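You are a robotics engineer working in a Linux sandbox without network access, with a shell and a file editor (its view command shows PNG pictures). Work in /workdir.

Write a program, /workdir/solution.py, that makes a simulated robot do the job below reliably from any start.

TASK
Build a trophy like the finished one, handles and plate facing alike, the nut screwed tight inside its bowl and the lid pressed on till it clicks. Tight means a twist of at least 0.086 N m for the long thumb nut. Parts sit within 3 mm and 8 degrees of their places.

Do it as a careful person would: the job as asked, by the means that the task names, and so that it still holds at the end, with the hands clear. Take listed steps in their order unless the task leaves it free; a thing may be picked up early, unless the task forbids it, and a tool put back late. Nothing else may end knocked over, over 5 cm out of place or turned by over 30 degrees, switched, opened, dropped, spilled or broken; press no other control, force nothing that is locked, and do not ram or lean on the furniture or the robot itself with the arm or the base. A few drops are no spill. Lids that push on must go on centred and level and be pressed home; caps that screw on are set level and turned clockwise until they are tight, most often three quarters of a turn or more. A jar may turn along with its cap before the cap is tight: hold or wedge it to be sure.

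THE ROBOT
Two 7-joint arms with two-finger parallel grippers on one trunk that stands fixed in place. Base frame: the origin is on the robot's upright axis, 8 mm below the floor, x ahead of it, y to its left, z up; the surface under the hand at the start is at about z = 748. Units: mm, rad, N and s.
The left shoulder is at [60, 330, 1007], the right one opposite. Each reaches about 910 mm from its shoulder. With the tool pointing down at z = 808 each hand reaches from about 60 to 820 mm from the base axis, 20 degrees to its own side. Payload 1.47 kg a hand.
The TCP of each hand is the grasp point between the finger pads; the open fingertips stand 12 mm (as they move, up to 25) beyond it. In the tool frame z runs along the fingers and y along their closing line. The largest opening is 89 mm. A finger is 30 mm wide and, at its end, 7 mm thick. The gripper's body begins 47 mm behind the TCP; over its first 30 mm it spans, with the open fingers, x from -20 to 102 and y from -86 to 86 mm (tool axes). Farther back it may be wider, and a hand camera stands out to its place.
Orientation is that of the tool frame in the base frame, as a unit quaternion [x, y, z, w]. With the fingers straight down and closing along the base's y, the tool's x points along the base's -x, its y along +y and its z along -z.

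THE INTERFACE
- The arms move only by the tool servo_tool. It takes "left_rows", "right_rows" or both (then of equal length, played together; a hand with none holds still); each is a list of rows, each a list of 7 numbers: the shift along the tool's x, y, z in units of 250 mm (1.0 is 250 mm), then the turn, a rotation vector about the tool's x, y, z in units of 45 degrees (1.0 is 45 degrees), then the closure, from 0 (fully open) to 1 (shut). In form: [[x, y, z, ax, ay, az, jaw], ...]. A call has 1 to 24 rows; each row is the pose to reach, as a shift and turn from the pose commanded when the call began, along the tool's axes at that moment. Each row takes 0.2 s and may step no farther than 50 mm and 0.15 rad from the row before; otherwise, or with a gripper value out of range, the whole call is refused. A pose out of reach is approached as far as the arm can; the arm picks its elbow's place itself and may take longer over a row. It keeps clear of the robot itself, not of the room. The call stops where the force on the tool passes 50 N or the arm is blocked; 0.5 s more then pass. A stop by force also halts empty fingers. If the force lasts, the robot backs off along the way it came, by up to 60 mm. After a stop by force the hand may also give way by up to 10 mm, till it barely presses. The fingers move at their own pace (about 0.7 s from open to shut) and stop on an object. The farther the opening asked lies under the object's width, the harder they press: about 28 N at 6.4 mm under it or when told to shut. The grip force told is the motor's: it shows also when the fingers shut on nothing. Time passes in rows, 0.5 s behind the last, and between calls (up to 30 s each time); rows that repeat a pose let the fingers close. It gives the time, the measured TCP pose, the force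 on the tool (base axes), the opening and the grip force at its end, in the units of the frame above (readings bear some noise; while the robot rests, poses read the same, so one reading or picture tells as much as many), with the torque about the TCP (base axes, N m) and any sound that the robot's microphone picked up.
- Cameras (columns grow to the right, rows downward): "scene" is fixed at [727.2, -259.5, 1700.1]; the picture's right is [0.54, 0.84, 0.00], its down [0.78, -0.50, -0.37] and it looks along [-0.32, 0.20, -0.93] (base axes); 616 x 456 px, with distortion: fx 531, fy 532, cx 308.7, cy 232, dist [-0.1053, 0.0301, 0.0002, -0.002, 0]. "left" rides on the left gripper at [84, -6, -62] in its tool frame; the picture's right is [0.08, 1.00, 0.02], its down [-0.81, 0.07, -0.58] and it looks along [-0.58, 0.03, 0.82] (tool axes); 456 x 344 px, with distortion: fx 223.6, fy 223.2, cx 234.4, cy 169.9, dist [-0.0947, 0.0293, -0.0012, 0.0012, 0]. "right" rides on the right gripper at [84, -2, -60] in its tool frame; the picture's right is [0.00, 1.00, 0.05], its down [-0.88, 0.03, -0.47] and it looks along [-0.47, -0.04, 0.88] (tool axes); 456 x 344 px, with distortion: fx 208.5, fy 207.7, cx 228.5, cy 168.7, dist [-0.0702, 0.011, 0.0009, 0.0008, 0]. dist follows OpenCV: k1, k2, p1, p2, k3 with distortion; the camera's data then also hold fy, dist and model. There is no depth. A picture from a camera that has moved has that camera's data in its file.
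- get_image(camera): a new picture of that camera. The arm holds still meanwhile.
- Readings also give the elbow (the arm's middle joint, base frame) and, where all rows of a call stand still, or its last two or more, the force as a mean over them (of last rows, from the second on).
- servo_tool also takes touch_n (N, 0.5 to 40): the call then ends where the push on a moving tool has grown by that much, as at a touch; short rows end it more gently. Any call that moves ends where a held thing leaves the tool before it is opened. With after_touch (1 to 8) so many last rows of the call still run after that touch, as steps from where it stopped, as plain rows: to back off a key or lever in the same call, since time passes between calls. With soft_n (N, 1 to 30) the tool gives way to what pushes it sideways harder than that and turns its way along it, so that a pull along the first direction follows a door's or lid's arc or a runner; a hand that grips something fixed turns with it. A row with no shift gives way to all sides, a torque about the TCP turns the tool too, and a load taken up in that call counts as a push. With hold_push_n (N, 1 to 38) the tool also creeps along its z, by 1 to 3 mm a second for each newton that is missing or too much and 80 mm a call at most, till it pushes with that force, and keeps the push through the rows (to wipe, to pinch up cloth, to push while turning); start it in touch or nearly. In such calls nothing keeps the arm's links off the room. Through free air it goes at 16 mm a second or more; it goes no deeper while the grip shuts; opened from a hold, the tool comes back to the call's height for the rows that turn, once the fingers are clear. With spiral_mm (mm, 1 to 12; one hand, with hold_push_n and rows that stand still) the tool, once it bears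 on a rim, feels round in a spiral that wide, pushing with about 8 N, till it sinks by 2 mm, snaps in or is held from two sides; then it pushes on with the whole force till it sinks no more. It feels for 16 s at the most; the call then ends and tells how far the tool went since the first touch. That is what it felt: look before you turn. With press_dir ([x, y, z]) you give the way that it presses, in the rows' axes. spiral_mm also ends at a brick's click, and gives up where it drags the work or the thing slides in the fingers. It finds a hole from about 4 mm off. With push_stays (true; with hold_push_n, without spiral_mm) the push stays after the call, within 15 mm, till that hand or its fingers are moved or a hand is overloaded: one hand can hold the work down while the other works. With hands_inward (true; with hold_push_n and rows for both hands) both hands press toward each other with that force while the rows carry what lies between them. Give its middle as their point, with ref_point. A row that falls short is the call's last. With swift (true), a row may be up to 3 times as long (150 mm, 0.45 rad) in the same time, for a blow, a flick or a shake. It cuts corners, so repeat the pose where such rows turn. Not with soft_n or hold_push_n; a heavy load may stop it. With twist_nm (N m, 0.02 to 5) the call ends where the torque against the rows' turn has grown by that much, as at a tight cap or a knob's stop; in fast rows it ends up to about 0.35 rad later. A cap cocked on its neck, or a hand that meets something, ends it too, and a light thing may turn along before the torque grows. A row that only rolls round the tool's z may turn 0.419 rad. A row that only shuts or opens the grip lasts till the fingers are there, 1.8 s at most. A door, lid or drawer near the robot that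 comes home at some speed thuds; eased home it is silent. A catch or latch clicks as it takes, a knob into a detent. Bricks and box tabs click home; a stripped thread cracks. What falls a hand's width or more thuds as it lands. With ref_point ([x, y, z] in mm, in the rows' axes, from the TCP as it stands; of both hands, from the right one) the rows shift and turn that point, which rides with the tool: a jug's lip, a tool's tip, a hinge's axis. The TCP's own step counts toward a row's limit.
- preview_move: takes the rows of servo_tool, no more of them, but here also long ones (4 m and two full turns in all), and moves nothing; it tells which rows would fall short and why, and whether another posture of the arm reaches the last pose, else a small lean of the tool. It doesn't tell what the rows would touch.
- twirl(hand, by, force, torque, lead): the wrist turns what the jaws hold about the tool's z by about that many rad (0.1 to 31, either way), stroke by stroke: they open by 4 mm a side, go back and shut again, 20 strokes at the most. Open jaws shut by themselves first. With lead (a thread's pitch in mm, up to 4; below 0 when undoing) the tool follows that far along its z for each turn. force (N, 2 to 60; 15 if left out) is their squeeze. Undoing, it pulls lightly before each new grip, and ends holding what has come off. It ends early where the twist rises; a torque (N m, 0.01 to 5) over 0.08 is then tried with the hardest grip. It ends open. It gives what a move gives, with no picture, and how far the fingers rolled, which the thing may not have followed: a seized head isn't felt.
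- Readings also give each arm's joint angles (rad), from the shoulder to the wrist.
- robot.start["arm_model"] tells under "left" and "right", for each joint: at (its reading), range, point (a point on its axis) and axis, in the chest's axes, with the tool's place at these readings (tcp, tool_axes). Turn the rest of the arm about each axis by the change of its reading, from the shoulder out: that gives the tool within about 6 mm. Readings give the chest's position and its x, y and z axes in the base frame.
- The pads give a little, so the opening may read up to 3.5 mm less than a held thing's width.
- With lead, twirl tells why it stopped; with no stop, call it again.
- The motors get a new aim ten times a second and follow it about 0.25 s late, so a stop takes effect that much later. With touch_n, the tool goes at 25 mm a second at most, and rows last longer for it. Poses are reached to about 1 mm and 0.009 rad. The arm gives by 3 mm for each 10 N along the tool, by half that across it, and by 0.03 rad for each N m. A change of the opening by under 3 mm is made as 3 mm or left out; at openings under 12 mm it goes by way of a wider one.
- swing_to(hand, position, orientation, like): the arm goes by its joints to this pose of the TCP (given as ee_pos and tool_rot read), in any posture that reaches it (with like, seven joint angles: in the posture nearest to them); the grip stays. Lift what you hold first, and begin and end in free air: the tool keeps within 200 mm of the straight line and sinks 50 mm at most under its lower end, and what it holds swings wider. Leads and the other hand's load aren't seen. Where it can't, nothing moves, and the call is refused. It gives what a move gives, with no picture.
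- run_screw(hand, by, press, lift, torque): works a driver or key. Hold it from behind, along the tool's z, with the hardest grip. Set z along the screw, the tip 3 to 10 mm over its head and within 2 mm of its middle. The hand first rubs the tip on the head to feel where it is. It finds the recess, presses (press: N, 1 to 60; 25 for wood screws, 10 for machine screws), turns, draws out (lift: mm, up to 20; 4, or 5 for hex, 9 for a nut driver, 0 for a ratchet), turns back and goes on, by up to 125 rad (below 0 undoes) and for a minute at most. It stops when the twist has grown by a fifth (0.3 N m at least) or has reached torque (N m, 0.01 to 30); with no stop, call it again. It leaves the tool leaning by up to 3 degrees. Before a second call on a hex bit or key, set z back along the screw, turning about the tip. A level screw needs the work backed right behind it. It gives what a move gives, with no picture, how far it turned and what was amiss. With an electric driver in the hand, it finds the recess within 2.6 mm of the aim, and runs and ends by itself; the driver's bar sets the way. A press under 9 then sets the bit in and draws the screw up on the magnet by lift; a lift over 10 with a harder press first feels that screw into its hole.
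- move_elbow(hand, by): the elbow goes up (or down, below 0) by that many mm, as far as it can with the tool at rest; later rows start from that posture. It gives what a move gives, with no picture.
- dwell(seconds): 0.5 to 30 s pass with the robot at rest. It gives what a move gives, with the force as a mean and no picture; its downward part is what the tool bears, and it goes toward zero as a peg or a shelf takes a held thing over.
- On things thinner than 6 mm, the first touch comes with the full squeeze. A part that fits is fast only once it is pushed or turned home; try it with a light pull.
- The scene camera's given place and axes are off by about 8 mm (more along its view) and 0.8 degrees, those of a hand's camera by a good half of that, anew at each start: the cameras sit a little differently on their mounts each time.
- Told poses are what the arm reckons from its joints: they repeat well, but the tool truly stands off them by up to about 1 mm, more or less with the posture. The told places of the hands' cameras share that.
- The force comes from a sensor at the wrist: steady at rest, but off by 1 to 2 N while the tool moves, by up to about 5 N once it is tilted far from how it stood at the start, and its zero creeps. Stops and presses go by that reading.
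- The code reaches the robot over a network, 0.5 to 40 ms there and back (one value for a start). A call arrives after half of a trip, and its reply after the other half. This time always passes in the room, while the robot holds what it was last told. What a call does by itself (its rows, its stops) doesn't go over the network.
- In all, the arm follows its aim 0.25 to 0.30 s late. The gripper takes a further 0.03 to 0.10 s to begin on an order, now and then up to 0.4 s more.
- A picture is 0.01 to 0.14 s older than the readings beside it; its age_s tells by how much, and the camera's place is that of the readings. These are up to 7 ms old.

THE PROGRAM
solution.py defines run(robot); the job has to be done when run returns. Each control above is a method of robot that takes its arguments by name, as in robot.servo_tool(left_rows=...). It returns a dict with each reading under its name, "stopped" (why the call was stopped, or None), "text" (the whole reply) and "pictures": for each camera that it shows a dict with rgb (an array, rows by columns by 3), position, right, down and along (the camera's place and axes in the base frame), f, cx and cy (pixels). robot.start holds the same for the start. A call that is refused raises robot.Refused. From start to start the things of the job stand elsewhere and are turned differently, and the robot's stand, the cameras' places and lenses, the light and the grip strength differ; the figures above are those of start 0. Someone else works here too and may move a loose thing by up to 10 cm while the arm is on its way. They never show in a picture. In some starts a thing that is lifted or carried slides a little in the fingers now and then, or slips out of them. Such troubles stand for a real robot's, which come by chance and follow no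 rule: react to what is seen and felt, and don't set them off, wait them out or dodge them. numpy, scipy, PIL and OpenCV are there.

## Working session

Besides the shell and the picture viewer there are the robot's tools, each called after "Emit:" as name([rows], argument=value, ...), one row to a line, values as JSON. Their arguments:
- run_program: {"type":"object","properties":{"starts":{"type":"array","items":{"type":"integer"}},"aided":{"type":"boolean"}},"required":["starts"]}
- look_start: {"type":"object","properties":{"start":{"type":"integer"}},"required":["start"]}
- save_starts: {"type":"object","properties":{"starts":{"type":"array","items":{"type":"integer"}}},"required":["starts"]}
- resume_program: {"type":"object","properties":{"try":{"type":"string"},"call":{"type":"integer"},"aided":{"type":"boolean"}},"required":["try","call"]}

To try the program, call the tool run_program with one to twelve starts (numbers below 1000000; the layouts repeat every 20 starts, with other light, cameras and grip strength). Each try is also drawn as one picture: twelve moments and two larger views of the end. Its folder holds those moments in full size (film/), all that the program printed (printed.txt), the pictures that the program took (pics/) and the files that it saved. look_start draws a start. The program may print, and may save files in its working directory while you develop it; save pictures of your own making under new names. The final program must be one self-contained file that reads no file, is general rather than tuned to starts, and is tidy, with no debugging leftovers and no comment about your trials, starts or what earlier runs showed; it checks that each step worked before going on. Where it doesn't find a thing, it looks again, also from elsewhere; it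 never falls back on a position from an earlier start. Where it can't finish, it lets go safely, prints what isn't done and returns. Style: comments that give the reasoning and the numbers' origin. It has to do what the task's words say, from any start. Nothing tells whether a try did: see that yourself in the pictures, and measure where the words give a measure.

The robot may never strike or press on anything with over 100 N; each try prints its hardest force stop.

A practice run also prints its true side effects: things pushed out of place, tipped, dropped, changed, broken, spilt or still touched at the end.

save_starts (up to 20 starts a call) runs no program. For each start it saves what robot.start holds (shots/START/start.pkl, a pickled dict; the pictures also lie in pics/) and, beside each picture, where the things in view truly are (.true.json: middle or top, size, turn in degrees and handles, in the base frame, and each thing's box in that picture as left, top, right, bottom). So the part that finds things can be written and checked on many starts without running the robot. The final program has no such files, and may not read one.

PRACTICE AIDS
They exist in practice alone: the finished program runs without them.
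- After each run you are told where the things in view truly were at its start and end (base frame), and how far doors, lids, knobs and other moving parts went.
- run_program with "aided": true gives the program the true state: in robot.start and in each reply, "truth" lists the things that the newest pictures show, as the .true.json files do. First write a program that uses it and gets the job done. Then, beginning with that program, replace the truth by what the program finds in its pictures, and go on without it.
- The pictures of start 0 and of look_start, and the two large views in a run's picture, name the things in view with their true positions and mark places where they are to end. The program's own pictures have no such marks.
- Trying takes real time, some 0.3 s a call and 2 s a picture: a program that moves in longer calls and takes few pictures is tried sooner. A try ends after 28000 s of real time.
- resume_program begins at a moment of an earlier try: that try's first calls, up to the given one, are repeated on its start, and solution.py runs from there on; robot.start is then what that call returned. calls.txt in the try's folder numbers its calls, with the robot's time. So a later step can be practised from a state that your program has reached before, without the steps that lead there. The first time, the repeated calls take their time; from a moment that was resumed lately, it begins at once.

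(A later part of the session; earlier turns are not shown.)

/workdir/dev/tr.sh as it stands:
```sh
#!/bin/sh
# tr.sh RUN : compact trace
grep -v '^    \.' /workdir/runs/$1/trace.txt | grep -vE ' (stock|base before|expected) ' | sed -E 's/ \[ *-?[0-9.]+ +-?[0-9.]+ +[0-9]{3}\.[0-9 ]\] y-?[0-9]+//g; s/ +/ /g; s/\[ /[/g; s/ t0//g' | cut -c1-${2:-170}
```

```bash
cd /workdir; sh dev/tr.sh 033_start145 160 | tail -120
```

```text
144 #19 confirm <plinth 0.83 E[0.7 -0.4 -0. ] dy0> 0.85
146 #19 gripped 54.00 27.4
157 #20 in hand <plinth 0.90 E[1. 0.5 0.8] dy-0> [0. -0.1 0.2]
157 #20 base <base 0.58 E[-0.8 0.9 0.3] dy1> 
175 #20 seated [0.3 0.3 0.1] True
180 #21 base <base 0.72 E[-0.2 0.9 0.3] dy-0> 
180 #21 placed <plinth 0.91 E[0.8 1. -0. ] dy-0>
180 #21 MOVE <collar 0.81 E[-0.1 0.2 -0. ]> right 9.04 35.00 48.50
191 #22 confirm <collar 0.86 E[-2.4 0.3 -0. ]> 0.87
198 #23 confirm <collar 0.77 E[-1.8 0.2 -0. ]> 0.77
199 #23 gripped 40.50 27.8
207 #24 in hand <collar 0.79 E[-1.3 1.4 0.8]> [1. -0.3 -0. ]
207 #24 base <base 0.70 E[-1. 1.2 0.3] dy-0> 
221 #24 seated [0.2 -0.1 -0.1] True
225 #25 base <base 0.74 E[-1.5 1.1 0.3] dy-0> 
225 #25 placed <collar 0.79 E[-0.5 1.2 -0. ]>
225 #25 MOVE <column 0.85 E[-0.5 0.5 -0. ]> left 19.06 18.00 47.50
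236 #26 confirm <column 0.82 E[0.4 -0.1 -0. ]> 0.82
242 #27 confirm <column 0.17 E[-51.6 31.2 -0. ]> 0.17
242 #27 SETBACK the column isn't where it was
282 #39 SURVEY 730.98 <red tray 0.65> <blue tray 0.70> <base 0.68 E[-0.8 0.7 0.3] dy-1>
282 #39 MOVE <column 0.87 E[0.4 1.3 -0. ]> left 19.06 18.00 47.50
321 #40 confirm <column 0.89 E[1.2 0.2 -0. ]> 0.89
327 #41 confirm <column 0.89 E[1.5 0.3 -0. ]> 0.89
329 #41 gripped 31.20 27.8
337 #42 in hand <column 0.83 E[0.9 0.2 -0. ] t1> [0.1 0.1 0.1]
337 #42 base <base 0.74 E[-0.6 0.5 0.3] dy-1> 
350 #42 seated [0.8 -0.1 -0.1] True
354 #43 base <base 0.75 E[-0.4 0.8 0.3] dy-0> 
354 #43 placed <column 0.74 E[1.3 0.6 -0. ]>
354 #43 MOVE <collar 0.80 E[-0.4 0.9 -0. ]> left 17.39 18.00 57.50
361 #44 confirm <collar 0.87 E[0.7 0.8 -0. ]> 0.87
366 #45 confirm <collar 0.71 E[0.4 0.6 -0. ]> 0.72
368 #45 gripped 42.00 28.6
377 #46 in hand <collar 0.59 E[0.5 0.2 1.9] t1> [0.2 -0.1 -0.1]
377 #46 base <base 0.70 E[-0. 0.7 0.3] dy-0> 
386 #46 seated [0.3 -0.3 1.2] True
390 #47 base <base 0.70 E[-0.1 0.7 0.3] dy-0> 
390 #47 placed <collar 0.69 E[0.2 1.1 -0. ]>
390 #47 MOVE <stem 0.60 E[0.5 -0. -0. ]> right 18.66 18.00 37
401 #48 confirm <stem 0.73 E[-0.5 0.9 -0. ]> 0.73
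406 #49 confirm <stem 0.68 E[-0.9 0.3 -0. ]> 0.68
408 #49 gripped 21.60 27.6
416 #50 in hand <stem 0.56 E[-0.9 0.6 0.8]> [-0.7 -0.3 -0. ]
416 #50 base <base 0.72 E[-1.1 1.2 0.3] dy-0> 
425 #50 seated [0.4 0.6 0.4] True
429 #51 base <base 0.72 E[-1.3 1.6 0.3] dy-0> 
429 #51 placed <stem 0.61 E[-0.5 0.4 -0. ]>
429 #51 MOVE <bowl 0.67 E[0.5 0.1 -0. ] dy-0> left 19.57 0.00 74
437 #52 confirm <bowl 0.58 E[0.3 0.1 -0. ] dy-0> 0.59
442 #53 confirm <bowl 0.72 E[0.6 0.7 -0. ] dy-0> 0.73
444 #53 gripped 57.50 27.7
453 #54 in hand <bowl 0.73 E[1.3 0.4 1.1] dy-0> [0.5 0.1 1.1]
453 #54 base <base 0.70 E[-0.4 1.3 0.3] dy-1> 
460 #54 seated [0.3 -0.3 0.9] True
463 #55 base <base 0.69 E[-0.4 1.2 0.3] dy-1> 
463 #55 placed <bowl 0.73 E[0.8 0.9 1. ] dy-0>
482 #57 confirm <nut 0.32 t90 E[1.3 3.1 -0. ] t90> 0.36
482 #57 inspect [7.9 32.3] <nut 0.48 t90 E[1.5 3.1 -0. ] t90>
482 #57 MOVE <nut 0.48 t90 E[1.5 3.1 -0. ] t90> left 10.53 -90.00 32
494 #58 confirm <nut 0.37 t90 E[2.4 3.3 -0. ] t90> 0.35
500 #59 confirm <nut 0.21 t90 E[2.3 1.9 -0. ] t90> 0.24
500 #59 SETBACK the nut isn't where it was
543 #71 SURVEY 730.98 <red tray 0.71> <blue tray 0.68> <base 0.66 E[-0.9 1.3 0.3] dy-0>
575 #72 SETBACK it found no way there; nothing moved
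589 #74 confirm <nut 0.29 t90 E[-0.1 6.7 -0. ] t90> 0.44
589 #74 inspect [4.8 42.9] <nut 0.48 t90 E[-0.5 6.7 -0. ] t90>
589 #74 MOVE <nut 0.48 t90 E[-0.5 6.7 -0. ] t90> left 10.61 -90.00 32
601 #75 confirm <nut 0.28 t90 E[0.4 6.4 -0. ] t90> 0.55
607 #76 confirm <nut 0.32 t90 E[-0.6 5.7 -0. ] t90> 0.48
608 #76 gripped 16.00 27.7
620 #77 in hand <nut 0.53 E[-2.7 -1.1 -3. ] t6> [-0.3 -0.1 -5. ]
620 #77 base <base 0.52 E[-0.9 1.4 0.3] dy-0> 
626 #77 seated [0.5 0.3 2.9] True
634 #78 base <base 0.58 E[-0.5 1.2 0.3] dy-1> 
634 #78 placed <nut 0.14 E[-15.2 -11.9 5. ] t50>
639 #79 base <base 0.59 E[-0.1 1.1 0.3] dy-1> 
639 #79 placed <nut 0.07 E[-13.7 -11.8 5. ] t50>
642 #80 base <base 0.63 E[0.3 1.2 0.3] dy-1> 
642 #80 placed <nut 0.07 E[-14.5 -12. -1. ] t50>
681 #92 SURVEY 730.98 <red tray 0.71> <blue tray 0.69> <base 0.59 E[-0.8 1.2 0.3] dy-0>
710 #93 base <base 0.60 E[-0.7 1.8 0.3] dy-0> 
710 #93 placed <nut 0.05 E[-15. -11.6 5. ] t50>
716 #94 base <base 0.61 E[-1.4 1.4 0.3] dy-0> 
716 #94 placed <nut 0.15 E[-13.9 -11.5 -1. ] t50>
756 #106 SURVEY 730.98 <red tray 0.67> <blue tray 0.68> <base 0.55 E[-1.2 1. 0.3] dy-1>
784 #107 base <base 0.64 E[-1. 1.6 0.3] dy-1> 
784 #107 placed <nut 0.18 E[-14.9 -12.5 5. ] t50>
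788 #108 base <base 0.59 E[-1.1 1.8 0.3] dy-1> 
788 #108 placed <nut 0.07 E[-14.6 -11. -1. ] t50>
828 #120 SURVEY 730.98 <red tray 0.73> <blue tray 0.67> <base 0.61 E[-0.9 1.7 0.3] dy-0>
860 #121 base <base 0.61 E[-1.3 1. 0.3] dy-0> 
860 #121 placed <nut 0.09 E[-13.7 -11.7 5. ] t50>
867 #122 base <base 0.63 E[-0.8 1.7 0.3] dy-1> 
867 #122 placed <nut 0.18 E[-15. -11.4 -1. ] t50>
911 #134 SURVEY 730.98 <red tray 0.71> <blue tray 0.67> <base 0.60 E[-1.1 1.4 0.3] dy-0>
942 #135 base <base 0.60 E[-1. 1.8 0.3] dy-1> 
942 #135 placed <nut 0.19 E[-15.1 -11.2 5. ] t50>
949 #136 base <base 0.62 E[-1.4 1.5 0.3] dy-1> 
949 #136 placed <nut 0.08 E[-14.1 -11.1 -1. ] t50>
991 #148 SURVEY 730.98 <red tray 0.60> <blue tray 0.64> <base 0.55 E[-1. 1.2 0.3] dy-1>
1018 #149 base <base 0.63 E[-1.4 1.1 0.3] dy-1> 
1018 #149 placed <nut 0.20 E[-15.8 -11.9 5. ] t50>
1022 #150 base <base 0.57 E[-1.2 1.9 0.3] dy-1> 
1022 #150 placed <nut 0.13 E[-14.8 -12.2 -1. ] t50>
1062 #162 SURVEY 730.98 <red tray 0.71> <blue tray 0.66> <base 0.59 E[-1. 1.5 0.3] dy-1>
1093 #163 base <base 0.60 E[-1.6 0.9 0.3] dy-1> 
1093 #163 placed <nut 0.07 E[-14.3 -12.9 5. ] t50>
1101 #164 base <base 0.63 E[-1.3 1.3 0.3] dy-0> 
1101 #164 placed <nut 0.22 E[-15.4 -11.6 -1. ] t50>
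1141 #176 SURVEY 730.98 <red tray 0.70> <blue tray 0.69> <base 0.60 E[-0.9 1.4 0.3] dy-0>
1171 #177 base <base 0.59 E[-0.9 1.9 0.3] dy-0> 
1171 #177 placed <nut 0.06 E[-15. -11.6 5. ] t50>
1177 #178 base <base 0.59 E[-1.4 1.1 0.3] dy-0> 
1177 #178 placed <nut 0.06 E[-14. -12.4 -1. ] t50>
1219 #190 SURVEY 730.98 <red tray 0.61> <blue tray 0.68> <base 0.54 E[-0.9 1. 0.3] dy-1>
1246 #191 base <base 0.63 E[-0.9 1.6 0.3] dy-1> 
1246 #191 placed <nut 0.13 E[-13.5 -11.7 5. ] t50>
1250 #192 base <base 0.59 E[-1. 2.2 0.3] dy-1> 
1250 #192 placed <nut 0.06 E[-15.2 -11.4 -1. ] t50>
```

```bash
cd /workdir; cat dev/p6_task.py
```

```text
# ----------------------------------------------------------------------- the job

# Where the left hand takes its pictures (x, y, yaw and tilt in degrees); the right mirrors it.
SURVEY = [(440, 470, 0, 30), (440, 250, 0, 30), (440, 30, 0, 30),
          (560, 120, -90, 10), (520, 200, -165, 10), (560, 330, 90, 10)]
# Later surveys add these, so as to see what was hidden or in glare.
ELSEWHERE = [(0, 0, 0, 0), (30, 50, 25, -10), (-20, -30, -10, -10)]
NUT_TRAVEL = 6.0           # from resting on the thread to tight: six turns of 1 mm
TIGHT = 0.12               # N m: the task's 0.086, and 0.03 for the wrist sensor's error
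ABOVE = 35.0               # from this far over the rod, the camera sees its tip past the part
TRIES = 12                 # for each part


def entry_height(name):
    """The height above the table at which a part's foot meets what guides it."""
    return {"plate": BASE_TOP + POST_HEIGHT, "lid": 162.0}.get(name, ROD_TOP)


def skew(part, seat):
    """By how much a part is turned out of its place."""
    turned = turn_of(inv(seat) @ part.pose)[2]
    return wrapped(turned, PERIOD[part.name]) if part.name in PERIOD else 0.0


class Builder:
    """Does the job step by step; done counts the PLACES that are filled."""

    def __init__(self, robot):
        self.arms = [Arm(robot, "left"), Arm(robot, "right")]
        self.bench, self.held, self.done = None, None, 0
        self.arrived = False                   # the next part may be on the trophy already
        self.last_held = pose()                # a part's pose when a hand last had it
        self.elsewhere = itertools.cycle(ELSEWHERE)
        self.sides = itertools.cycle(rad((0, 50, -50)))

    @property
    def clicked(self):
        return any(arm.heard_click for arm in self.arms)

    def count_done(self, done):
        """What is on the trophy counts as part of the base from then on."""
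        self.done, self.arrived = done, False
        self.bench.base.shape = Shape(SHAPES["base"].pieces + [
            moved(place, piece) for name, place in PLACES[:done] for piece in SHAPES[name].pieces
        ], spacing=3.5)
        for arm in self.arms:
            arm.heard_click = False

    # ---- looking

    def go(self, arm, at, opening=OPEN):
        """Takes an empty hand to a pose, with the other one out of its way."""
        for other in self.arms:
            if other is not arm:
                other.park()
        arm.travel(at, opening)

    def widest(self, at, least):
        """How far the jaws may open here, to give the camera a free view."""
        points = self.bench.obstacles()
        return max([least] + [width for width in (50, OPEN) if room(at, points, width, least) > 10])

    def survey(self):
        """Finds the base and all parts that are still needed, in twelve pictures."""
        fingers, views, stops = [], [], np.add(SURVEY, next(self.elsewhere))
        for arm in self.arms:
            pictures = []
            for x, y, yaw, tilt in stops:
                self.go(arm, tool_pose((x, arm.side * y, CRUISE), arm.side * rad(yaw), rad(tilt)))
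                pictures.append(arm.picture())
            views += [View(picture, arm, OPEN) for picture in pictures]
            # In the mean of all pictures only the fingers stay sharp.
            mean = np.uint8(np.mean([picture["rgb"] for picture in pictures], 0))
            fingers.append(View(dict(pictures[0], rgb=mean), arm, OPEN))
        if self.bench is None:
            self.bench = Bench(fingers, views)
        else:
            names = [name for name, _ in PLACES[self.done:]]
            self.bench.find_trays(views, np.zeros(1))
            self.bench.take_stock(views, names, fell_at=self.last_held[:3, 3])
        self.bench.map_surface(views)
        trace("SURVEY", self.bench.table, *self.bench.trays, self.bench.base)

    def look_at(self, point, bearing, distance=170):
        """A picture of a point from about 60 degrees above it, and from about this side."""
        points = self.bench.obstacles()
        arms = sorted(self.arms, key=lambda arm: norm(arm.aim[:3, 3] - point))
        for slack, farther, arm, (yaw, tilt) in itertools.product(
                rad((0, 20, -20, 40, -40)), (0, 40, 90), arms, rad([(0, 0), (180, 60)])):
            at = tool_pose(0, bearing + slack + yaw, tilt)
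            at[:3, 3] = point - moved(at @ arm.mount, (distance + farther) * Z)
            if at[2, 3] > self.bench.table + 70 and room(at, points) > 15 and arm.reaches(at):
                self.go(arm, at)
                return arm.view()
        raise Setback("no camera can get near")

    def lose(self, part, why):
        self.bench.forget(part.name)
        raise Setback(f"the {part.name} {why}")

    def confirm(self, part, views, earlier=()):
        """Corrects a part's pose by closer pictures, or counts it as lost if it isn't there."""
        others, give = self.bench.others(part), SEATED if earlier else RESTING
        probe = fit(Thing(part.name, part.pose), views, give, (8, 6, 4, 3, 2), others)
        trace("confirm", probe, probe.share)
        if probe.share < 0.33:                 # 0.45 to 0.9 if it is there, about 0.2 if not
            self.lose(part, "isn't where it was")
        part.pose = fit(part if earlier else probe, [*views, *earlier], others=others).pose

    def inspect(self, part):
        """Looks at both sides of the plate, or both ends of a lying nut, to tell its way round."""
        mark, axis, flips = (lettering, X, (X, Y, Z)) if part.name == "plate" else (bore, Y, (X,))
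        bearing = heading(part.pose[:3, :3] @ axis)
        views = [self.look_at(part.middle, bearing + side) for side in rad((-90, 90))]
        if part.name == "plate" and not part.upright:    # two sides show whether it is propped up
            flat, propped = (fit(copy.copy(part), views, give, (10, 8, 6, 4, 3, 2))
                             for give in (RESTING, PROPPED))
            trace("propped?", flat, propped)
            if propped.support > flat.support + 0.15:
                part.pose = propped.pose
        self.confirm(part, views)
        ways = [part.pose] + [part.pose @ part.half_turn(flip) for flip in flips]
        # A plate mostly topples about its length: hidden lines still run the way that they did.
        marks = [mark(views, at) + 0.01 * at[:3, 0] @ self.last_held[:3, 0] for at in ways]
        part.pose = ways[np.argmax(marks)]
        trace("inspect", np.array(marks) * 100, part)
        if part.name == "plate" and max(marks) < 0.5:
            self.lose(part, "can't be read")
        return views

    def hold_of(self, part, move, view):
        """How the part really sits in the fingers. One picture hardly tells a slide from a
        shift aside, so it takes the least of both that explains the picture."""
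        gripped, ratings = view.tool @ inv(move.hold), {}
        trace("expected", Thing(part.name, gripped))
        closing, axis = view.tool[:3, 1], gripped[:3, 2]
        for slide in np.arange(-0.7 * SLIDE, 1.5 * SLIDE):
            slid = raised(gripped, -slide)
            probe = fit(Thing(part.name, slid), [view], HELD, (4, 3, 2, 2), [self.bench.base],
                        np.c_[np.cross(closing, axis), closing, axis])
            shift = norm((probe.pose - slid)[:2, 3])
            ratings[probe] = probe.support - 0.07 * shift - 0.05 * (slide != 0)
        part.pose = max(ratings, key=ratings.get).pose
        trace("in hand", max(ratings, key=ratings.get), (part.pose - gripped)[:3, 3])
        return inv(part.pose) @ view.tool

    def find_base(self, view, part):
        """Refines the base's pose, or takes a new one if it has clearly been pushed."""
        base = self.bench.base
        pushed = fit(copy.copy(base), [view], RESTING, (8, 6, 6, 4, 3, 2, 2), [part])
        probe = fit(copy.copy(base), [view], KNOWN, (6, 4, 3, 2, 2), [part])
        level = view.tool[2, 2] > -0.4         # such a hand may hide nearly all of the trophy
        if pushed.support > probe.support + 0.08 and not level:
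            probe = pushed
        trace("base", probe, "PUSHED" * (probe is pushed))
        if probe.support > 0.35:
            base.pose = probe.pose
        elif not level:
            self.lose(base, "isn't where it was")

    def on_trophy(self, name, place, view=None):
        """The part as a picture shows it in its place, turned whichever way, or None."""
        base = self.bench.base
        part = Thing(name, base.pose @ place)
        view = view or self.look_at(part.middle, heading(-base.pose[:3, 1]) + next(self.sides), 200)
        self.find_base(view, part)
        if name == "plate":                    # its slot leaves it no turn
            fit(part, [view], SEATED, others=[base])
        else:
            part = fit_turned(name, part.pose, [view], SEATED, [base])
        trace("placed", part)
        off = norm((part.pose - base.pose @ place)[:3, 3])
        return part if part.support > SEEN and off < 3 else None

    # ---- handling

    def grasp(self, part, move, lift, views=()):
        """Comes down on a part and shuts the jaws on it, looking twice on the way."""
        arm = move.arm
        above = raised(part.pose @ move.hold, lift)
        self.go(arm, above, self.widest(above, move.opening))
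        self.confirm(part, [arm.view()], views)
        take, arm.opening, self.last_held = part.pose @ move.hold, move.opening, part.pose
        arm.follow([arm.aim, raised(take, lift)])
        if arm.lower(take[2, 3], 4) and arm.aim[2, 3] > take[2, 3] + 1.5:
            self.bench.felt.append(arm.tips)
            raise Setback(f"the hand met something on its way to the {part.name}")
        self.confirm(part, [arm.view()], views)
        self.shut_on(part, arm, move.width)

    def shut_on(self, part, arm, width):
        opening = arm.opening
        arm.set_jaws(0)
        trace("gripped", arm.width, arm.read("finger_force"))
        if arm.width > width + 4:
            self.bench.felt.append(arm.tips)
            arm.set_jaws(opening)
            raise Setback(f"the jaws met something beside the {part.name}")
        if arm.width < max(width - 4.5, width / 2):            # the pads give by up to 3.5
            arm.set_jaws(opening)
            self.lose(part, "wasn't between the jaws")

    def pick(self, part, move, lift, views):
        self.grasp(part, move, lift, views)
        self.held = part, move, part.pose, lift
        move.arm.follow([raised(move.arm.aim, 15)], 5)         # slowly off a peg
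        move.arm.follow([raised(move.arm.aim, lift - 15)], 15)

    def let_go(self, move, rise):
        move.arm.set_jaws(max(move.width + 8, 14))
        self.held, self.last_held = None, move.arm.aim @ inv(move.hold)
        move.arm.follow([raised(move.arm.aim, rise)], 15)

    def set_down(self, part, move, rest, rise):
        move.arm.follow(carrying_way(self.bench, part, move, raised(rest @ move.hold, rise)), 30)
        move.arm.lower((rest @ move.hold)[2, 3] - 3, 3)
        part.pose = rest
        self.let_go(move, rise)

    def thread(self, part, move, place):
        """Carries the held part over its place, feels it onto the rod or into the slot,
        and lowers it until it bears."""
        arm, base = move.arm, self.bench.base
        entry = entry_height(part.name) - place[2, 3]
        planned = base.pose @ place @ move.twin @ move.hold
        arm.follow(carrying_way(self.bench, part, move, raised(planned, entry + ABOVE)), 30)
        self.arrived = True
        for _ in range(3):
            view = arm.view()
            hold = self.hold_of(part, move, view)
            self.find_base(view, part)
            seat = base.pose @ place @ move.twin @ hold
            lowest = min(seat[2, 3], planned[2, 3])
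            arm.follow([raised(seat, entry + SLIDE)], 10)
            arm.lower(lowest + entry - 5, 1.5)                 # slowly where it may strike
            bears = arm.lower(lowest - 5, 3)
            while bears and self.coax(arm, seat[2, 3], entry):
                bears = arm.lower(lowest - 5, 3)
            trace("seated", (arm.tool - seat)[:3, 3], bears)
            if arm.width < 1:
                raise Setback(f"the {part.name} slipped out")
            if not bears and self.done > 1:
                self.count_done(self.done - 1)
                raise Setback(f"nothing bears the {part.name}")
            # The plate can also go down outside its posts, 6 mm across from the slot.
            _, across, high = (arm.aim - seat)[:3, 3] @ base.pose[:3, :3]
            if high < SLIDE and (part.name != "plate" or abs(across) < 3.5):
                return
            arm.follow([raised(arm.aim, planned[2, 3] + entry + ABOVE - arm.aim[2, 3])], 5)
        raise Setback(f"the {part.name} doesn't go down to its place")

    @staticmethod
    def coax(arm, seat_height, entry):
        """Gets a part past what it has caught on; returns whether it sank. A spiral comes last,
        because it drags the whole trophy about once the part is in."""
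        touch = arm.aim[2, 3]
        if touch < seat_height + 3:
            return False
        arm.push_down(FIRM, [arm.aim] * 6)
        trace("CAUGHT", touch - seat_height, arm.aim[2, 3] - seat_height)
        if arm.aim[2, 3] > touch - 2 and arm.lower(touch - 5, 1.5):
            # A part that has slid in the fingers is in early, and then can't go sideways.
            if touch > seat_height + SLIDE or (entry < SLIDE and not arm.hemmed_in()):
                arm.push_down(5, [arm.aim] * 3, spiral_mm=4)
                trace("spiral", arm.reading["text"].split("first touch:")[-1][:22].strip())
        return arm.aim[2, 3] < touch - 2

    def mount(self, part, move, place):
        """Puts the held part on the trophy. Returns it as it is then seen there, or None."""
        arm = move.arm
        self.thread(part, move, place)
        from_above = arm.aim[2, 2] < -0.8
        if part.name == "lid" and from_above:
            self.press_lid(arm)
        clear = self.bench.table + entry_height(part.name) + ABOVE + move.hold[2, 3]
        self.let_go(move, clear - arm.aim[2, 3])
        if part.name == "plate" or not from_above:       # this camera would see it badly
            return self.on_trophy(part.name, place)
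        arm.set_jaws(self.widest(arm.aim, arm.opening))
        return self.on_trophy(part.name, place, arm.view())

    def press_lid(self, arm):
        """Presses no harder than it takes; such catches need up to about 35 N."""
        for force in (12, 20, 28, 38):
            arm.push_down(force, [arm.aim] * 8)
            if self.clicked:
                trace("SNAP", force)
                return
        arm.follow([arm.aim])
        arm.heard_click = arm.follow([raised(arm.aim, 10)], 1, touch_n=4)   # it holds anyway
        if not self.clicked:
            raise Setback("the lid didn't click")

    def straighten(self, part, seat):
        """Turns a part on the rod until it faces the right way."""
        goal = part.pose @ turn(-skew(part, seat) * Z)
        for move in moves(self.bench, self.arms, part, part.pose, HOVER, goal, HOVER)[:1]:
            self.grasp(part, move, HOVER)
            straight = part.pose @ turn(-skew(part, seat) * Z) @ inv(part.pose) @ move.arm.aim
            move.arm.follow([straight], 2)
            self.let_go(move, HOVER)

    def tighten(self, nut, place):
        """Screws the nut down from above, and feels whether it has reached the bowl's floor."""
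        base, grip = self.bench.base, grips(nut, nut.pose)[0]
        options = stances(self.bench, self.arms, nut, nut.pose, grip, 25, (16,))
        if not options:
            raise Setback("no hand reaches the nut from above")
        arm = max(options, key=lambda arm: options[arm].merit)
        hold = options[arm].twin @ grip.hold
        self.go(arm, arm.within_reach(raised(nut.pose @ hold, 45)))
        self.find_base(arm.view(), nut)
        home = base.pose @ place @ hold
        gap = self.gap_under_nut(arm, home)
        arm.set_jaws(grip.width + 18)
        arm.lower(home[2, 3] + gap, 4)
        self.shut_on(nut, arm, grip.width)
        arm.push_down(4, [arm.aim] * 5)        # so that the thread catches
        stiff = arm.twirl(max(gap, 0) + 1.5, TIGHT)
        trace("twirled", arm.reading["stopped"], (arm.tool - home)[:3, 3])
        home[:3, :3] = tool_pose(0, heading(arm.aim[:3, 0]))[:3, :3]      # the wrist has rolled
        gap = self.gap_under_nut(arm, home)
        if stiff and gap > NUT_TRAVEL / 2:
            arm.set_jaws(grip.width + 18)
            arm.lower(home[2, 3] + gap, 4)
            arm.twirl(min(gap - NUT_TRAVEL, 0) - 0.5, 2 * TIGHT)
            arm.set_jaws(grip.width + 18)
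            raise Setback("the nut jammed on its thread")
        if not stiff:
            raise Setback("the nut isn't tight yet")

    @staticmethod
    def gap_under_nut(arm, home):
        """Touches the nut's top with shut fingers; home is the grip on a nut that is down."""
        top = raised(home, SHAPES["nut"].corners[:, 2].max() - GRIPS["nut"][1])
        above = raised(top, NUT_TRAVEL + 8)
        arm.follow([above], 10)
        arm.set_jaws(0)
        arm.lower(top[2, 3] - 5, 1.5)
        gap = arm.aim[2, 3] - top[2, 3] + fingertip(GRIPS["nut"][0]) - fingertip(0)
        trace("gap", gap)
        arm.follow([above], 10)
        return gap

    def slide_clear(self, part, arm, hook, shift):
        """Drags a flat part out of a tray's corner with a fingertip's corner in its hole."""
        above = raised(part.pose @ hook, HOVER)
        self.go(arm, above, self.widest(above, 0))
        self.confirm(part, [arm.view()])
        at, arm.opening = part.pose @ hook, 0
        arm.follow([arm.aim, raised(at, 40)])
        arm.lower(at[2, 3] - 6, 2.5)
        trace("hook", (arm.tool - at)[:3, 3])
        if -5.5 < arm.aim[2, 3] - at[2, 3] < 3:                # a hole takes 2 mm of the corner
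            arm.push_down(5, between(arm.aim, pose(shift) @ arm.aim, 2))
        arm.follow([raised(arm.aim, HOVER)], 20)
        arm.set_jaws(self.widest(arm.aim, 0))
        steps = np.arange(-30.0, 31, 1.5)
        spots = part.pose[:3, 3] + shift / 2 + box(steps, steps, (0,))
        found = search(part.name, [arm.view()], spots, resting_poses(part.name),
                       self.bench.others(part))
        if not found or found[0].support < SEEN:
            self.lose(part, "was lost from sight")
        trace("SLID", shift, found[0].middle - part.middle, found[0], *self.bench.trays)
        part.pose = found[0].pose

    def hand_over(self, part, views, give, offered, take, rest):
        """One hand holds the part out, and the other takes it by its top and stands it up."""
        giver, taker, at = give.arm, take.arm, offered @ take.hold
        trace("HAND OVER", giver.hand, give.merit, offered[2, 2], (offered @ give.hold)[2, 0], rest[:3, 3])
        self.pick(part, give, HOVER, views)
        giver.follow(carrying_way(self.bench, part, give, offered @ give.hold), 30)
        empty = taker
        try:
            taker.travel(backed(at), take.opening)
            taker.follow([backed(at, 20)], 20)
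            taker.follow([at], 4, touch_n=LIGHT)
            self.shut_on(part, taker, take.width)
            self.held, empty = (part, take, rest, HOVER), giver
            giver.set_jaws(OPEN)
        finally:
            empty.follow([backed(empty.aim)], 20)
            empty.park()
        self.set_down(part, take, rest, HOVER)

    def make_ready(self, part, goal, rise, views):
        """Gets a part that no one move can mount to a better spot, or the right way up."""
        scene = self.bench, self.arms, part
        if part.name in ("collar", "plinth") and (plan := sliding_plan(*scene)):
            self.slide_clear(part, *plan)
        elif part.name == "plate" and (plan := handing_plan(*scene)):
            self.hand_over(part, views, *plan)
        elif plan := relay_plan(*scene, goal, rise):
            move, rest = plan
            trace("RELAY", rest[:3, 3], move.arm.hand)
            self.pick(part, move, HOVER, views)
            self.set_down(part, move, rest @ move.twin, HOVER)
            if not part.upright and part.name != "nut":  # it may have settled some other way
                self.bench.forget(part.name)
        else:
            self.lose(part, "can't be gripped where it is")

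    def bring_base_near(self):
        """Where no hand would get over the finished top with 10 mm to spare, takes the base
        by its rod and moves it 35 mm nearer, barely off the table."""
        base = self.bench.base
        top = moved(base.pose, ROD + 220 * Z)
        arm = min(self.arms, key=lambda arm: norm(arm.points[0] - top))
        inward = unit((arm.points[0] - top) * (X + Y))
        if arm.posture(tool_pose(top - 10 * inward, heading(-inward))) is not None:
            return
        shifts = revolved([(35, 0)], 24)
        shift, gaps = roomiest_shift(self.bench, base, shifts[shifts @ inward > 22])
        rest = pose(shift) @ base.pose
        found = moves(self.bench, [arm], base, base.pose, 30, rest, 30)
        trace("NEARER", shift, gaps, len(found))
        if found and gaps[-1] > 2:
            self.grasp(base, found[0], 30)
            down = pose(shift) @ arm.aim       # its 9 N draw the arm down by 3 of the 7 mm
            for at in (raised(arm.aim, 7), raised(down, 7), down):
                arm.servo(between(arm.aim, at, 2))
            base.pose = rest
            self.let_go(found[0], 30)
            self.confirm(base, [arm.view()])

    def fetch(self, parts, place, lift):
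        """Mounts whichever of these like parts is easiest to take, and returns it as it is
        then seen. Where one move can't do that, it only gets a part to a better spot."""
        bench, name, views = self.bench, parts[0].name, []
        if name == "plate" or (name == "nut" and not parts[0].upright):
            views = self.inspect(parts[0])
        goal, rise = bench.base.pose @ place, entry_height(name) - place[2, 3] + ABOVE
        plans = [(move, part) for part in parts
                 for move in moves(bench, self.arms, part, part.pose, lift, goal, rise)[:1]]
        if not plans:
            self.make_ready(parts[0], goal, rise, views)
            return None
        move, part = max(plans, key=lambda plan: plan[0].merit)
        trace("MOVE", part, move.arm.hand, move.merit, np.degrees(np.arcsin(move.hold[2, 0])), move.opening)
        self.pick(part, move, lift, views)
        bench.parts = [other for other in bench.parts if other is not part]
        return self.mount(part, move, place)

    def advance(self):
        """Takes one step toward getting the next part onto the trophy."""
        name, place = PLACES[self.done]
        loose = raised(place, NUT_TRAVEL if name == "nut" else 0)
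        if not self.arrived and not (self.bench and self.bench.named(name)):
            self.survey()
        if self.arrived or not self.bench.named(name):
            self.arrived = False
            part = self.on_trophy(name, loose) or self.on_trophy(name, place)
        else:
            if name not in ("nut", "lid"):     # till then the rod's tip stands free
                self.bring_base_near()
            part = self.fetch(self.bench.named(name), loose, HOVER)
        if part is None:
            return
        self.arrived, seat = True, self.bench.base.pose @ place
        if name == "lid" and not self.clicked:
            self.fetch([part], place, ABOVE)
        elif name in ("plinth", "bowl") and abs(skew(part, seat)) > rad(4):
            self.straighten(part, seat)
        else:
            if name == "nut":
                self.tighten(part, place)
            self.count_done(self.done + 1)

    def free_hands(self):
        """After a setback: puts back what is still held, and lifts the hands clear."""
        if self.held:
            part, move, rest, lift = self.held
            arm = move.arm
            self.bench.forget(part.name)
            try:
                if arm.width > 1:
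                    back = move._replace(postures=(arm.read("joint angles"), move.postures[0]))
                    self.set_down(part, back, rest, lift)
            except Setback:                    # the way back is barred: straight down, then
                if self.held and arm.width > 1:
                    arm.lower(self.bench.table, 4)
                    self.let_go(move, HOVER)
            self.held, self.last_held = None, arm.aim @ inv(move.hold)
        for arm in self.arms:
            if arm.opening == 0 and arm.width > 1:       # still shut on something that rests
                arm.set_jaws(min(arm.width + 12, OPEN))
            if arm.aim[2, 3] < CRUISE - 15:
                arm.follow(arm.climb(arm.aim, CRUISE))


def run(robot):
    builder, tries = Builder(robot), collections.Counter()
    while builder.done < len(PLACES) and tries[builder.done] < TRIES:
        tries[builder.done] += 1
        try:
            builder.advance()
        except Setback as setback:
            print(f"Setback with the {PLACES[builder.done][0]}: {setback}")
            trace("SETBACK", setback)
            with contextlib.suppress(Setback):
                builder.free_hands()
    for arm in builder.arms:
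        with contextlib.suppress(Setback):
            arm.park()
    if builder.done < len(PLACES):
        print("Not done, still to be fitted:", ", ".join(name for name, _ in PLACES[builder.done:]))
    else:
        print("The trophy is built: the nut is tight and the lid has clicked.")
```

```bash
cd /workdir; cat dev/p4_arm.py; cat dev/t37.py
```

```text
# ---------------------------------------------------------------------- the arms

# A swing may sink by 50 mm, and still has to pass over a 218 mm trophy.
CRUISE = NOMINAL_TABLE + 305
LIGHT = 3.5                # a touch: just over the wrist sensor's error of 2 N on the move
FIRM = 12.0                # the slot, and the rod in a tilted part, bind with up to 10 N


def tool_pose(position, yaw, tilt=0.0):
    """Fingers down and the camera toward yaw; a tilt above 0 then raises the camera."""
    return pose(position) @ turn(yaw * Z) @ turn(np.pi * X) @ turn(tilt * Y)


def raised(at, height):
    return pose(height * Z) @ at


def backed(at, distance=140):
    return at @ pose(-distance * Z)


def between(start, end, step):
    """Poses on the way from start to end, no more than step mm and 0.12 rad apart."""
    change = inv(start) @ end
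    shift, twist = change[:3, 3], turn_of(change)
    count = 1 + int(max(norm(shift) / step, norm(twist) / 0.12))
    return [start @ pose(shift * k / count) @ turn(twist * k / count) for k in range(1, count + 1)]


# Behind the fingers, as the other hand's camera shows it: the gripper's body, its cable
# plug, the camera, its strut and the wrist.
HAND = [np.vstack([box((-27, 27), (-46, 46), (-47,)), box((-38, 38), (-54, 54), (-160,))]),
        box((-62, -30), (-25, 25), (-128, -86)),
        slab([(69, -64), (102, -47), (128, -95), (90, -115)], 52),
        box((30, 115), (-22, 22), (-132, -100)),
        revolved([(55, -300), (55, -160)], 8)]


@functools.cache
def hand_shape(opening, width, lift):
    """The space that the hand sweeps as it closes to a width and as it is lifted."""
    fingers = map(np.vstack, zip(finger_pieces(opening), finger_pieces(width)))
    return Shape([np.vstack([piece, piece + lift]) for piece in [*fingers, *HAND]])


def room(at, points, opening=OPEN, width=OPEN):
    """The gap between the points and a hand that comes straight down to this pose."""
    shape = hand_shape(opening, width, tuple(np.round(50 * at[2, :3]) * 5))
    points = moved(inv(at), points)
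    near = ((points > shape.corners.min(0) - 30) & (points < shape.corners.max(0) + 30)).all(1)
    return shape.distance(points[near]).min(initial=30)


class Arm:
    """One arm with its gripper and its camera."""

    def __init__(self, robot, hand):
        self.robot, self.hand, self.reading = robot, hand, robot.start
        self.side = 1 if hand == "left" else -1
        model = robot.start["arm_model"][hand]
        chest = pose(robot.start["chest position"], np.transpose(robot.start["chest axes"]))
        self.points, self.axes = moved(chest, model["point"]), model["axis"] @ chest[:3, :3].T
        self.model_angles, self.ranges = np.array(model["at"]), np.array(model["range"])
        self.model_tool = chest @ pose(model["tcp"], np.transpose(model["tool_axes"]))
        self.ranges[3] = 0.4, 2.9              # the elbow: from straight to tightly folded
        self.aim, self.opening = self.tool, OPEN       # rows count from the commanded pose
        self.told_mount = self.mount = inv(self.tool) @ told_pose(robot.start["pictures"][hand])
        self.wood, self.shunned, self.heard_click = np.zeros(3), [], False

    def read(self, name):
        return np.array(self.reading[f"{self.hand}_{name}"])

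    @property
    def tool(self):
        return pose(self.read("ee_pos"), Rotation.from_quat(self.read("tool_rot")).as_matrix())

    @property
    def width(self):
        return float(self.read("grip_width"))

    @property
    def tips(self):
        apart = self.width / 2 + 4
        return moved(self.aim, box((-8, 8), (-apart, apart), (fingertip(self.width),)))

    def picture(self):
        return self.robot.get_image(camera=self.hand)["pictures"][self.hand]

    def view(self):
        return View(self.picture(), self, self.width)

    def forward(self, angles):
        """The tool's pose, and the joints' points and axes."""
        chain, points, axes = pose(), [], []
        for point, axis, change in zip(self.points, self.axes, angles - self.model_angles):
            points.append(moved(chain, point))
            axes.append(chain[:3, :3] @ axis)
            joint = turn(axis * change)
            joint[:3, 3] = point - joint[:3, :3] @ point
            chain = chain @ joint
        return chain @ self.model_tool, np.array(points), np.array(axes)

    def posture(self, at):
        """Joint angles for a pose, elbow up and 0.2 rad inside their ranges, or None."""
        wrist, shoulder = moved(at, -247 * Z), self.points[0]
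        # The arm is 725 mm long up to the wrist, which must also clear the other shoulder.
        if norm(wrist - shoulder) > 725 or norm(wrist[:2] - shoulder[:2] * (1, -1)) < 220:
            return None
        bearing = heading(wrist - shoulder)
        roll = wrapped(heading(at[:3, 1]) + np.pi / 2 - bearing)
        angles = np.array([bearing * self.axes[0, 2], 0, 0, 1.9, 0, 1.2, self.side * roll])
        freedom = np.array([1, 1, 0.15, 1, 1, 1, 1])   # the third joint would lower the elbow
        for _ in range(25):
            tool, points, axes = self.forward(angles)
            error = np.r_[(at - tool)[:3, 3] / 300, turn_of(at @ inv(tool))]
            if abs(error).max() < 2e-3:
                return angles
            effect = np.c_[np.cross(axes, tool[:3, 3] - points) / 300, axes].T * freedom
            step = freedom * (effect.T @ np.linalg.solve(effect @ effect.T + 1e-3 * np.eye(6), error))
            angles = np.clip(angles + step / max(1, abs(step).max() / 0.4),
                             self.ranges[:, 0] + 0.2, self.ranges[:, 1] - 0.2)
        return None

    def reaches(self, *poses):
        """Whether the joints allow these poses, and the robot hasn't balked at the like."""
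        return not any(norm((at - other)[:2, 3]) < 80 and norm(turn_of(inv(at) @ other)) < 0.25
                       for at in poses for other in self.shunned
                       ) and all(self.posture(at) is not None for at in poses)

    def within_reach(self, at):
        """The pose, drawn toward the shoulder as far as it must be."""
        inward = unit((self.points[0] - at[:3, 3]) * (X + Y))
        for pull in range(0, 300, 15):
            if self.posture(pose(pull * inward) @ at) is not None:
                return pose(pull * inward) @ at
        return at

    def climb(self, at, height):
        """The way up from a pose to a height."""
        rise = max(height - at[2, 3], 0)
        return [at] + [self.within_reach(step) for step in between(at, raised(at, rise), 40)]

    def command(self, control, **arguments):
        """Calls one of the robot's controls. Returns why it stopped early, or no words."""
        try:
            self.reading = control(**arguments)
        except self.robot.Refused as refusal:
            raise Setback(refusal) from refusal
        self.heard_click |= "heard: snap" in self.reading["text"]
        return self.reading["stopped"] or ""

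    def servo(self, poses, **options):
        """One call with a row for each pose. Returns whether a touch ended it."""
        start = self.aim
        rows = np.array([[*change[:3, 3] / 250, *turn_of(change) / rad(45), 1 - self.opening / OPEN]
                         for change in inv(start) @ np.array(poses)]).tolist()
        stopped = self.command(self.robot.servo_tool, **{f"{self.hand}_rows": rows}, **options)
        trace_call(self, poses[-1], options)
        if "row's line" in stopped:            # after a touch the aim stays on the line
            way = unit((poses[-1] - start)[:3, 3])
            self.aim = pose(way * (way @ (self.tool - start)[:3, 3])) @ start
            return True
        self.aim = self.tool if stopped or "hold_push_n" in options else poses[-1]
        if stopped and ("hold_push_n" not in options or "left the tool" in stopped):
            raise Setback(stopped)
        return False

    def follow(self, way, step=40.0, **options):
        """Moves through the poses, step mm a row. Returns whether a touch ended the move."""
        for _ in range(3):
            poses = [at for ends in zip([self.aim] + way, way) for at in between(*ends, step)]
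            if any(self.servo(poses[k:k + 20], **options) for k in range(0, len(poses), 20)):
                return True
            error = inv(self.aim) @ self.tool
            if norm(error[:3, 3]) < 2.5 and norm(turn_of(error)) < 0.025:
                return False
            self.aim, way = self.tool, way[-1:]       # a push leaves the true aim elsewhere
        self.shunned += way
        raise Setback("the arm fell short of its aim")

    def lower(self, height, step):
        """Goes down to a height, or till it bears on something: a mere brush doesn't last."""
        before = np.inf
        while before - self.aim[2, 3] > 1:
            before = self.aim[2, 3]
            if not self.follow([raised(self.aim, height - before)], step, touch_n=LIGHT):
                return False
        return True

    def hemmed_in(self):
        """Whether the held part, eased off what it bears on, meets something at its side."""
        eased = raised(self.aim, 1.5)
        self.follow([eased])
        met = self.follow([eased @ pose(5 * Y)], 0.5, touch_n=2.5)     # 4 N tip the trophy
        trace("sideways", met, (self.tool - eased)[:3, 3], self.read("ft_force"))
        self.follow([eased])
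        return met

    def set_jaws(self, opening):
        self.opening = opening
        self.servo([self.aim])

    def push_down(self, force, poses, **options):
        self.servo(poses, hold_push_n=force, press_dir=(-self.aim[2, :3]).tolist(), **options)

    def twirl(self, turns, torque):
        """Turns a nut of 1 mm pitch clockwise, or back below 0. Returns whether its twist
        rose to the torque."""
        way, left = float(np.sign(turns)), abs(float(turns)) * 2 * np.pi
        for _ in range(5):                     # a call gets through about three turns
            stopped = self.command(self.robot.twirl, hand=self.hand, by=way * min(left, 30),
                                   force=20, torque=torque, lead=way)
            trace_call(self, self.aim, {})
            self.aim, self.opening = self.tool, self.width
            left -= abs(self.reading["fingers rolled"])
            if stopped or left < 0.5:
                break
        return "torque asked for" in stopped

    def swing(self, at):
        angles = self.posture(at)
        self.shunned.append(at)                # unless it gets there
        stopped = self.command(
            self.robot.swing_to, hand=self.hand, position=at[:3, 3].tolist(),
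            orientation=Rotation.from_matrix(at[:3, :3]).as_quat().tolist(),
            like=(self.read("joint angles") if angles is None else angles).tolist())
        trace_call(self, at, {})
        if stopped:
            self.aim = self.tool
            raise Setback(stopped)
        self.aim = self.shunned.pop()

    def travel(self, at, opening=OPEN):
        """Takes the empty hand up, over everything, and down to a pose."""
        if self.aim[2, 3] < CRUISE - 15:
            self.follow(self.climb(self.aim, CRUISE)[1:])
        descent = self.climb(at, CRUISE)[::-1]
        self.swing(descent[0])
        if opening != self.opening or at[2, 3] < CRUISE:
            self.opening = opening
            self.follow(descent)

    def park(self):
        """Out to its own side, where the other arm never comes."""
        parked = tool_pose((300, self.side * 520, 1100), self.side * 0.6)
        if not np.allclose(self.aim, parked):
            self.travel(parked)


"t37.py name size margin run:idx.. : crops round a part's true centre"
exec(open('/workdir/dev/env.py').read())
ims=[]
for a in sys.argv[4:]:
    run,i=a.split(':'); i=int(i); v=views(run,[i])[i]; t=nearest(v,sys.argv[1]); m=float(sys.argv[3])
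    ims.append(draw(v,[],size=int(sys.argv[2]),around=t.middle+box((-m,m),(-m,m),(0,)),text=a))
tile(ims,min(len(ims),3))
```

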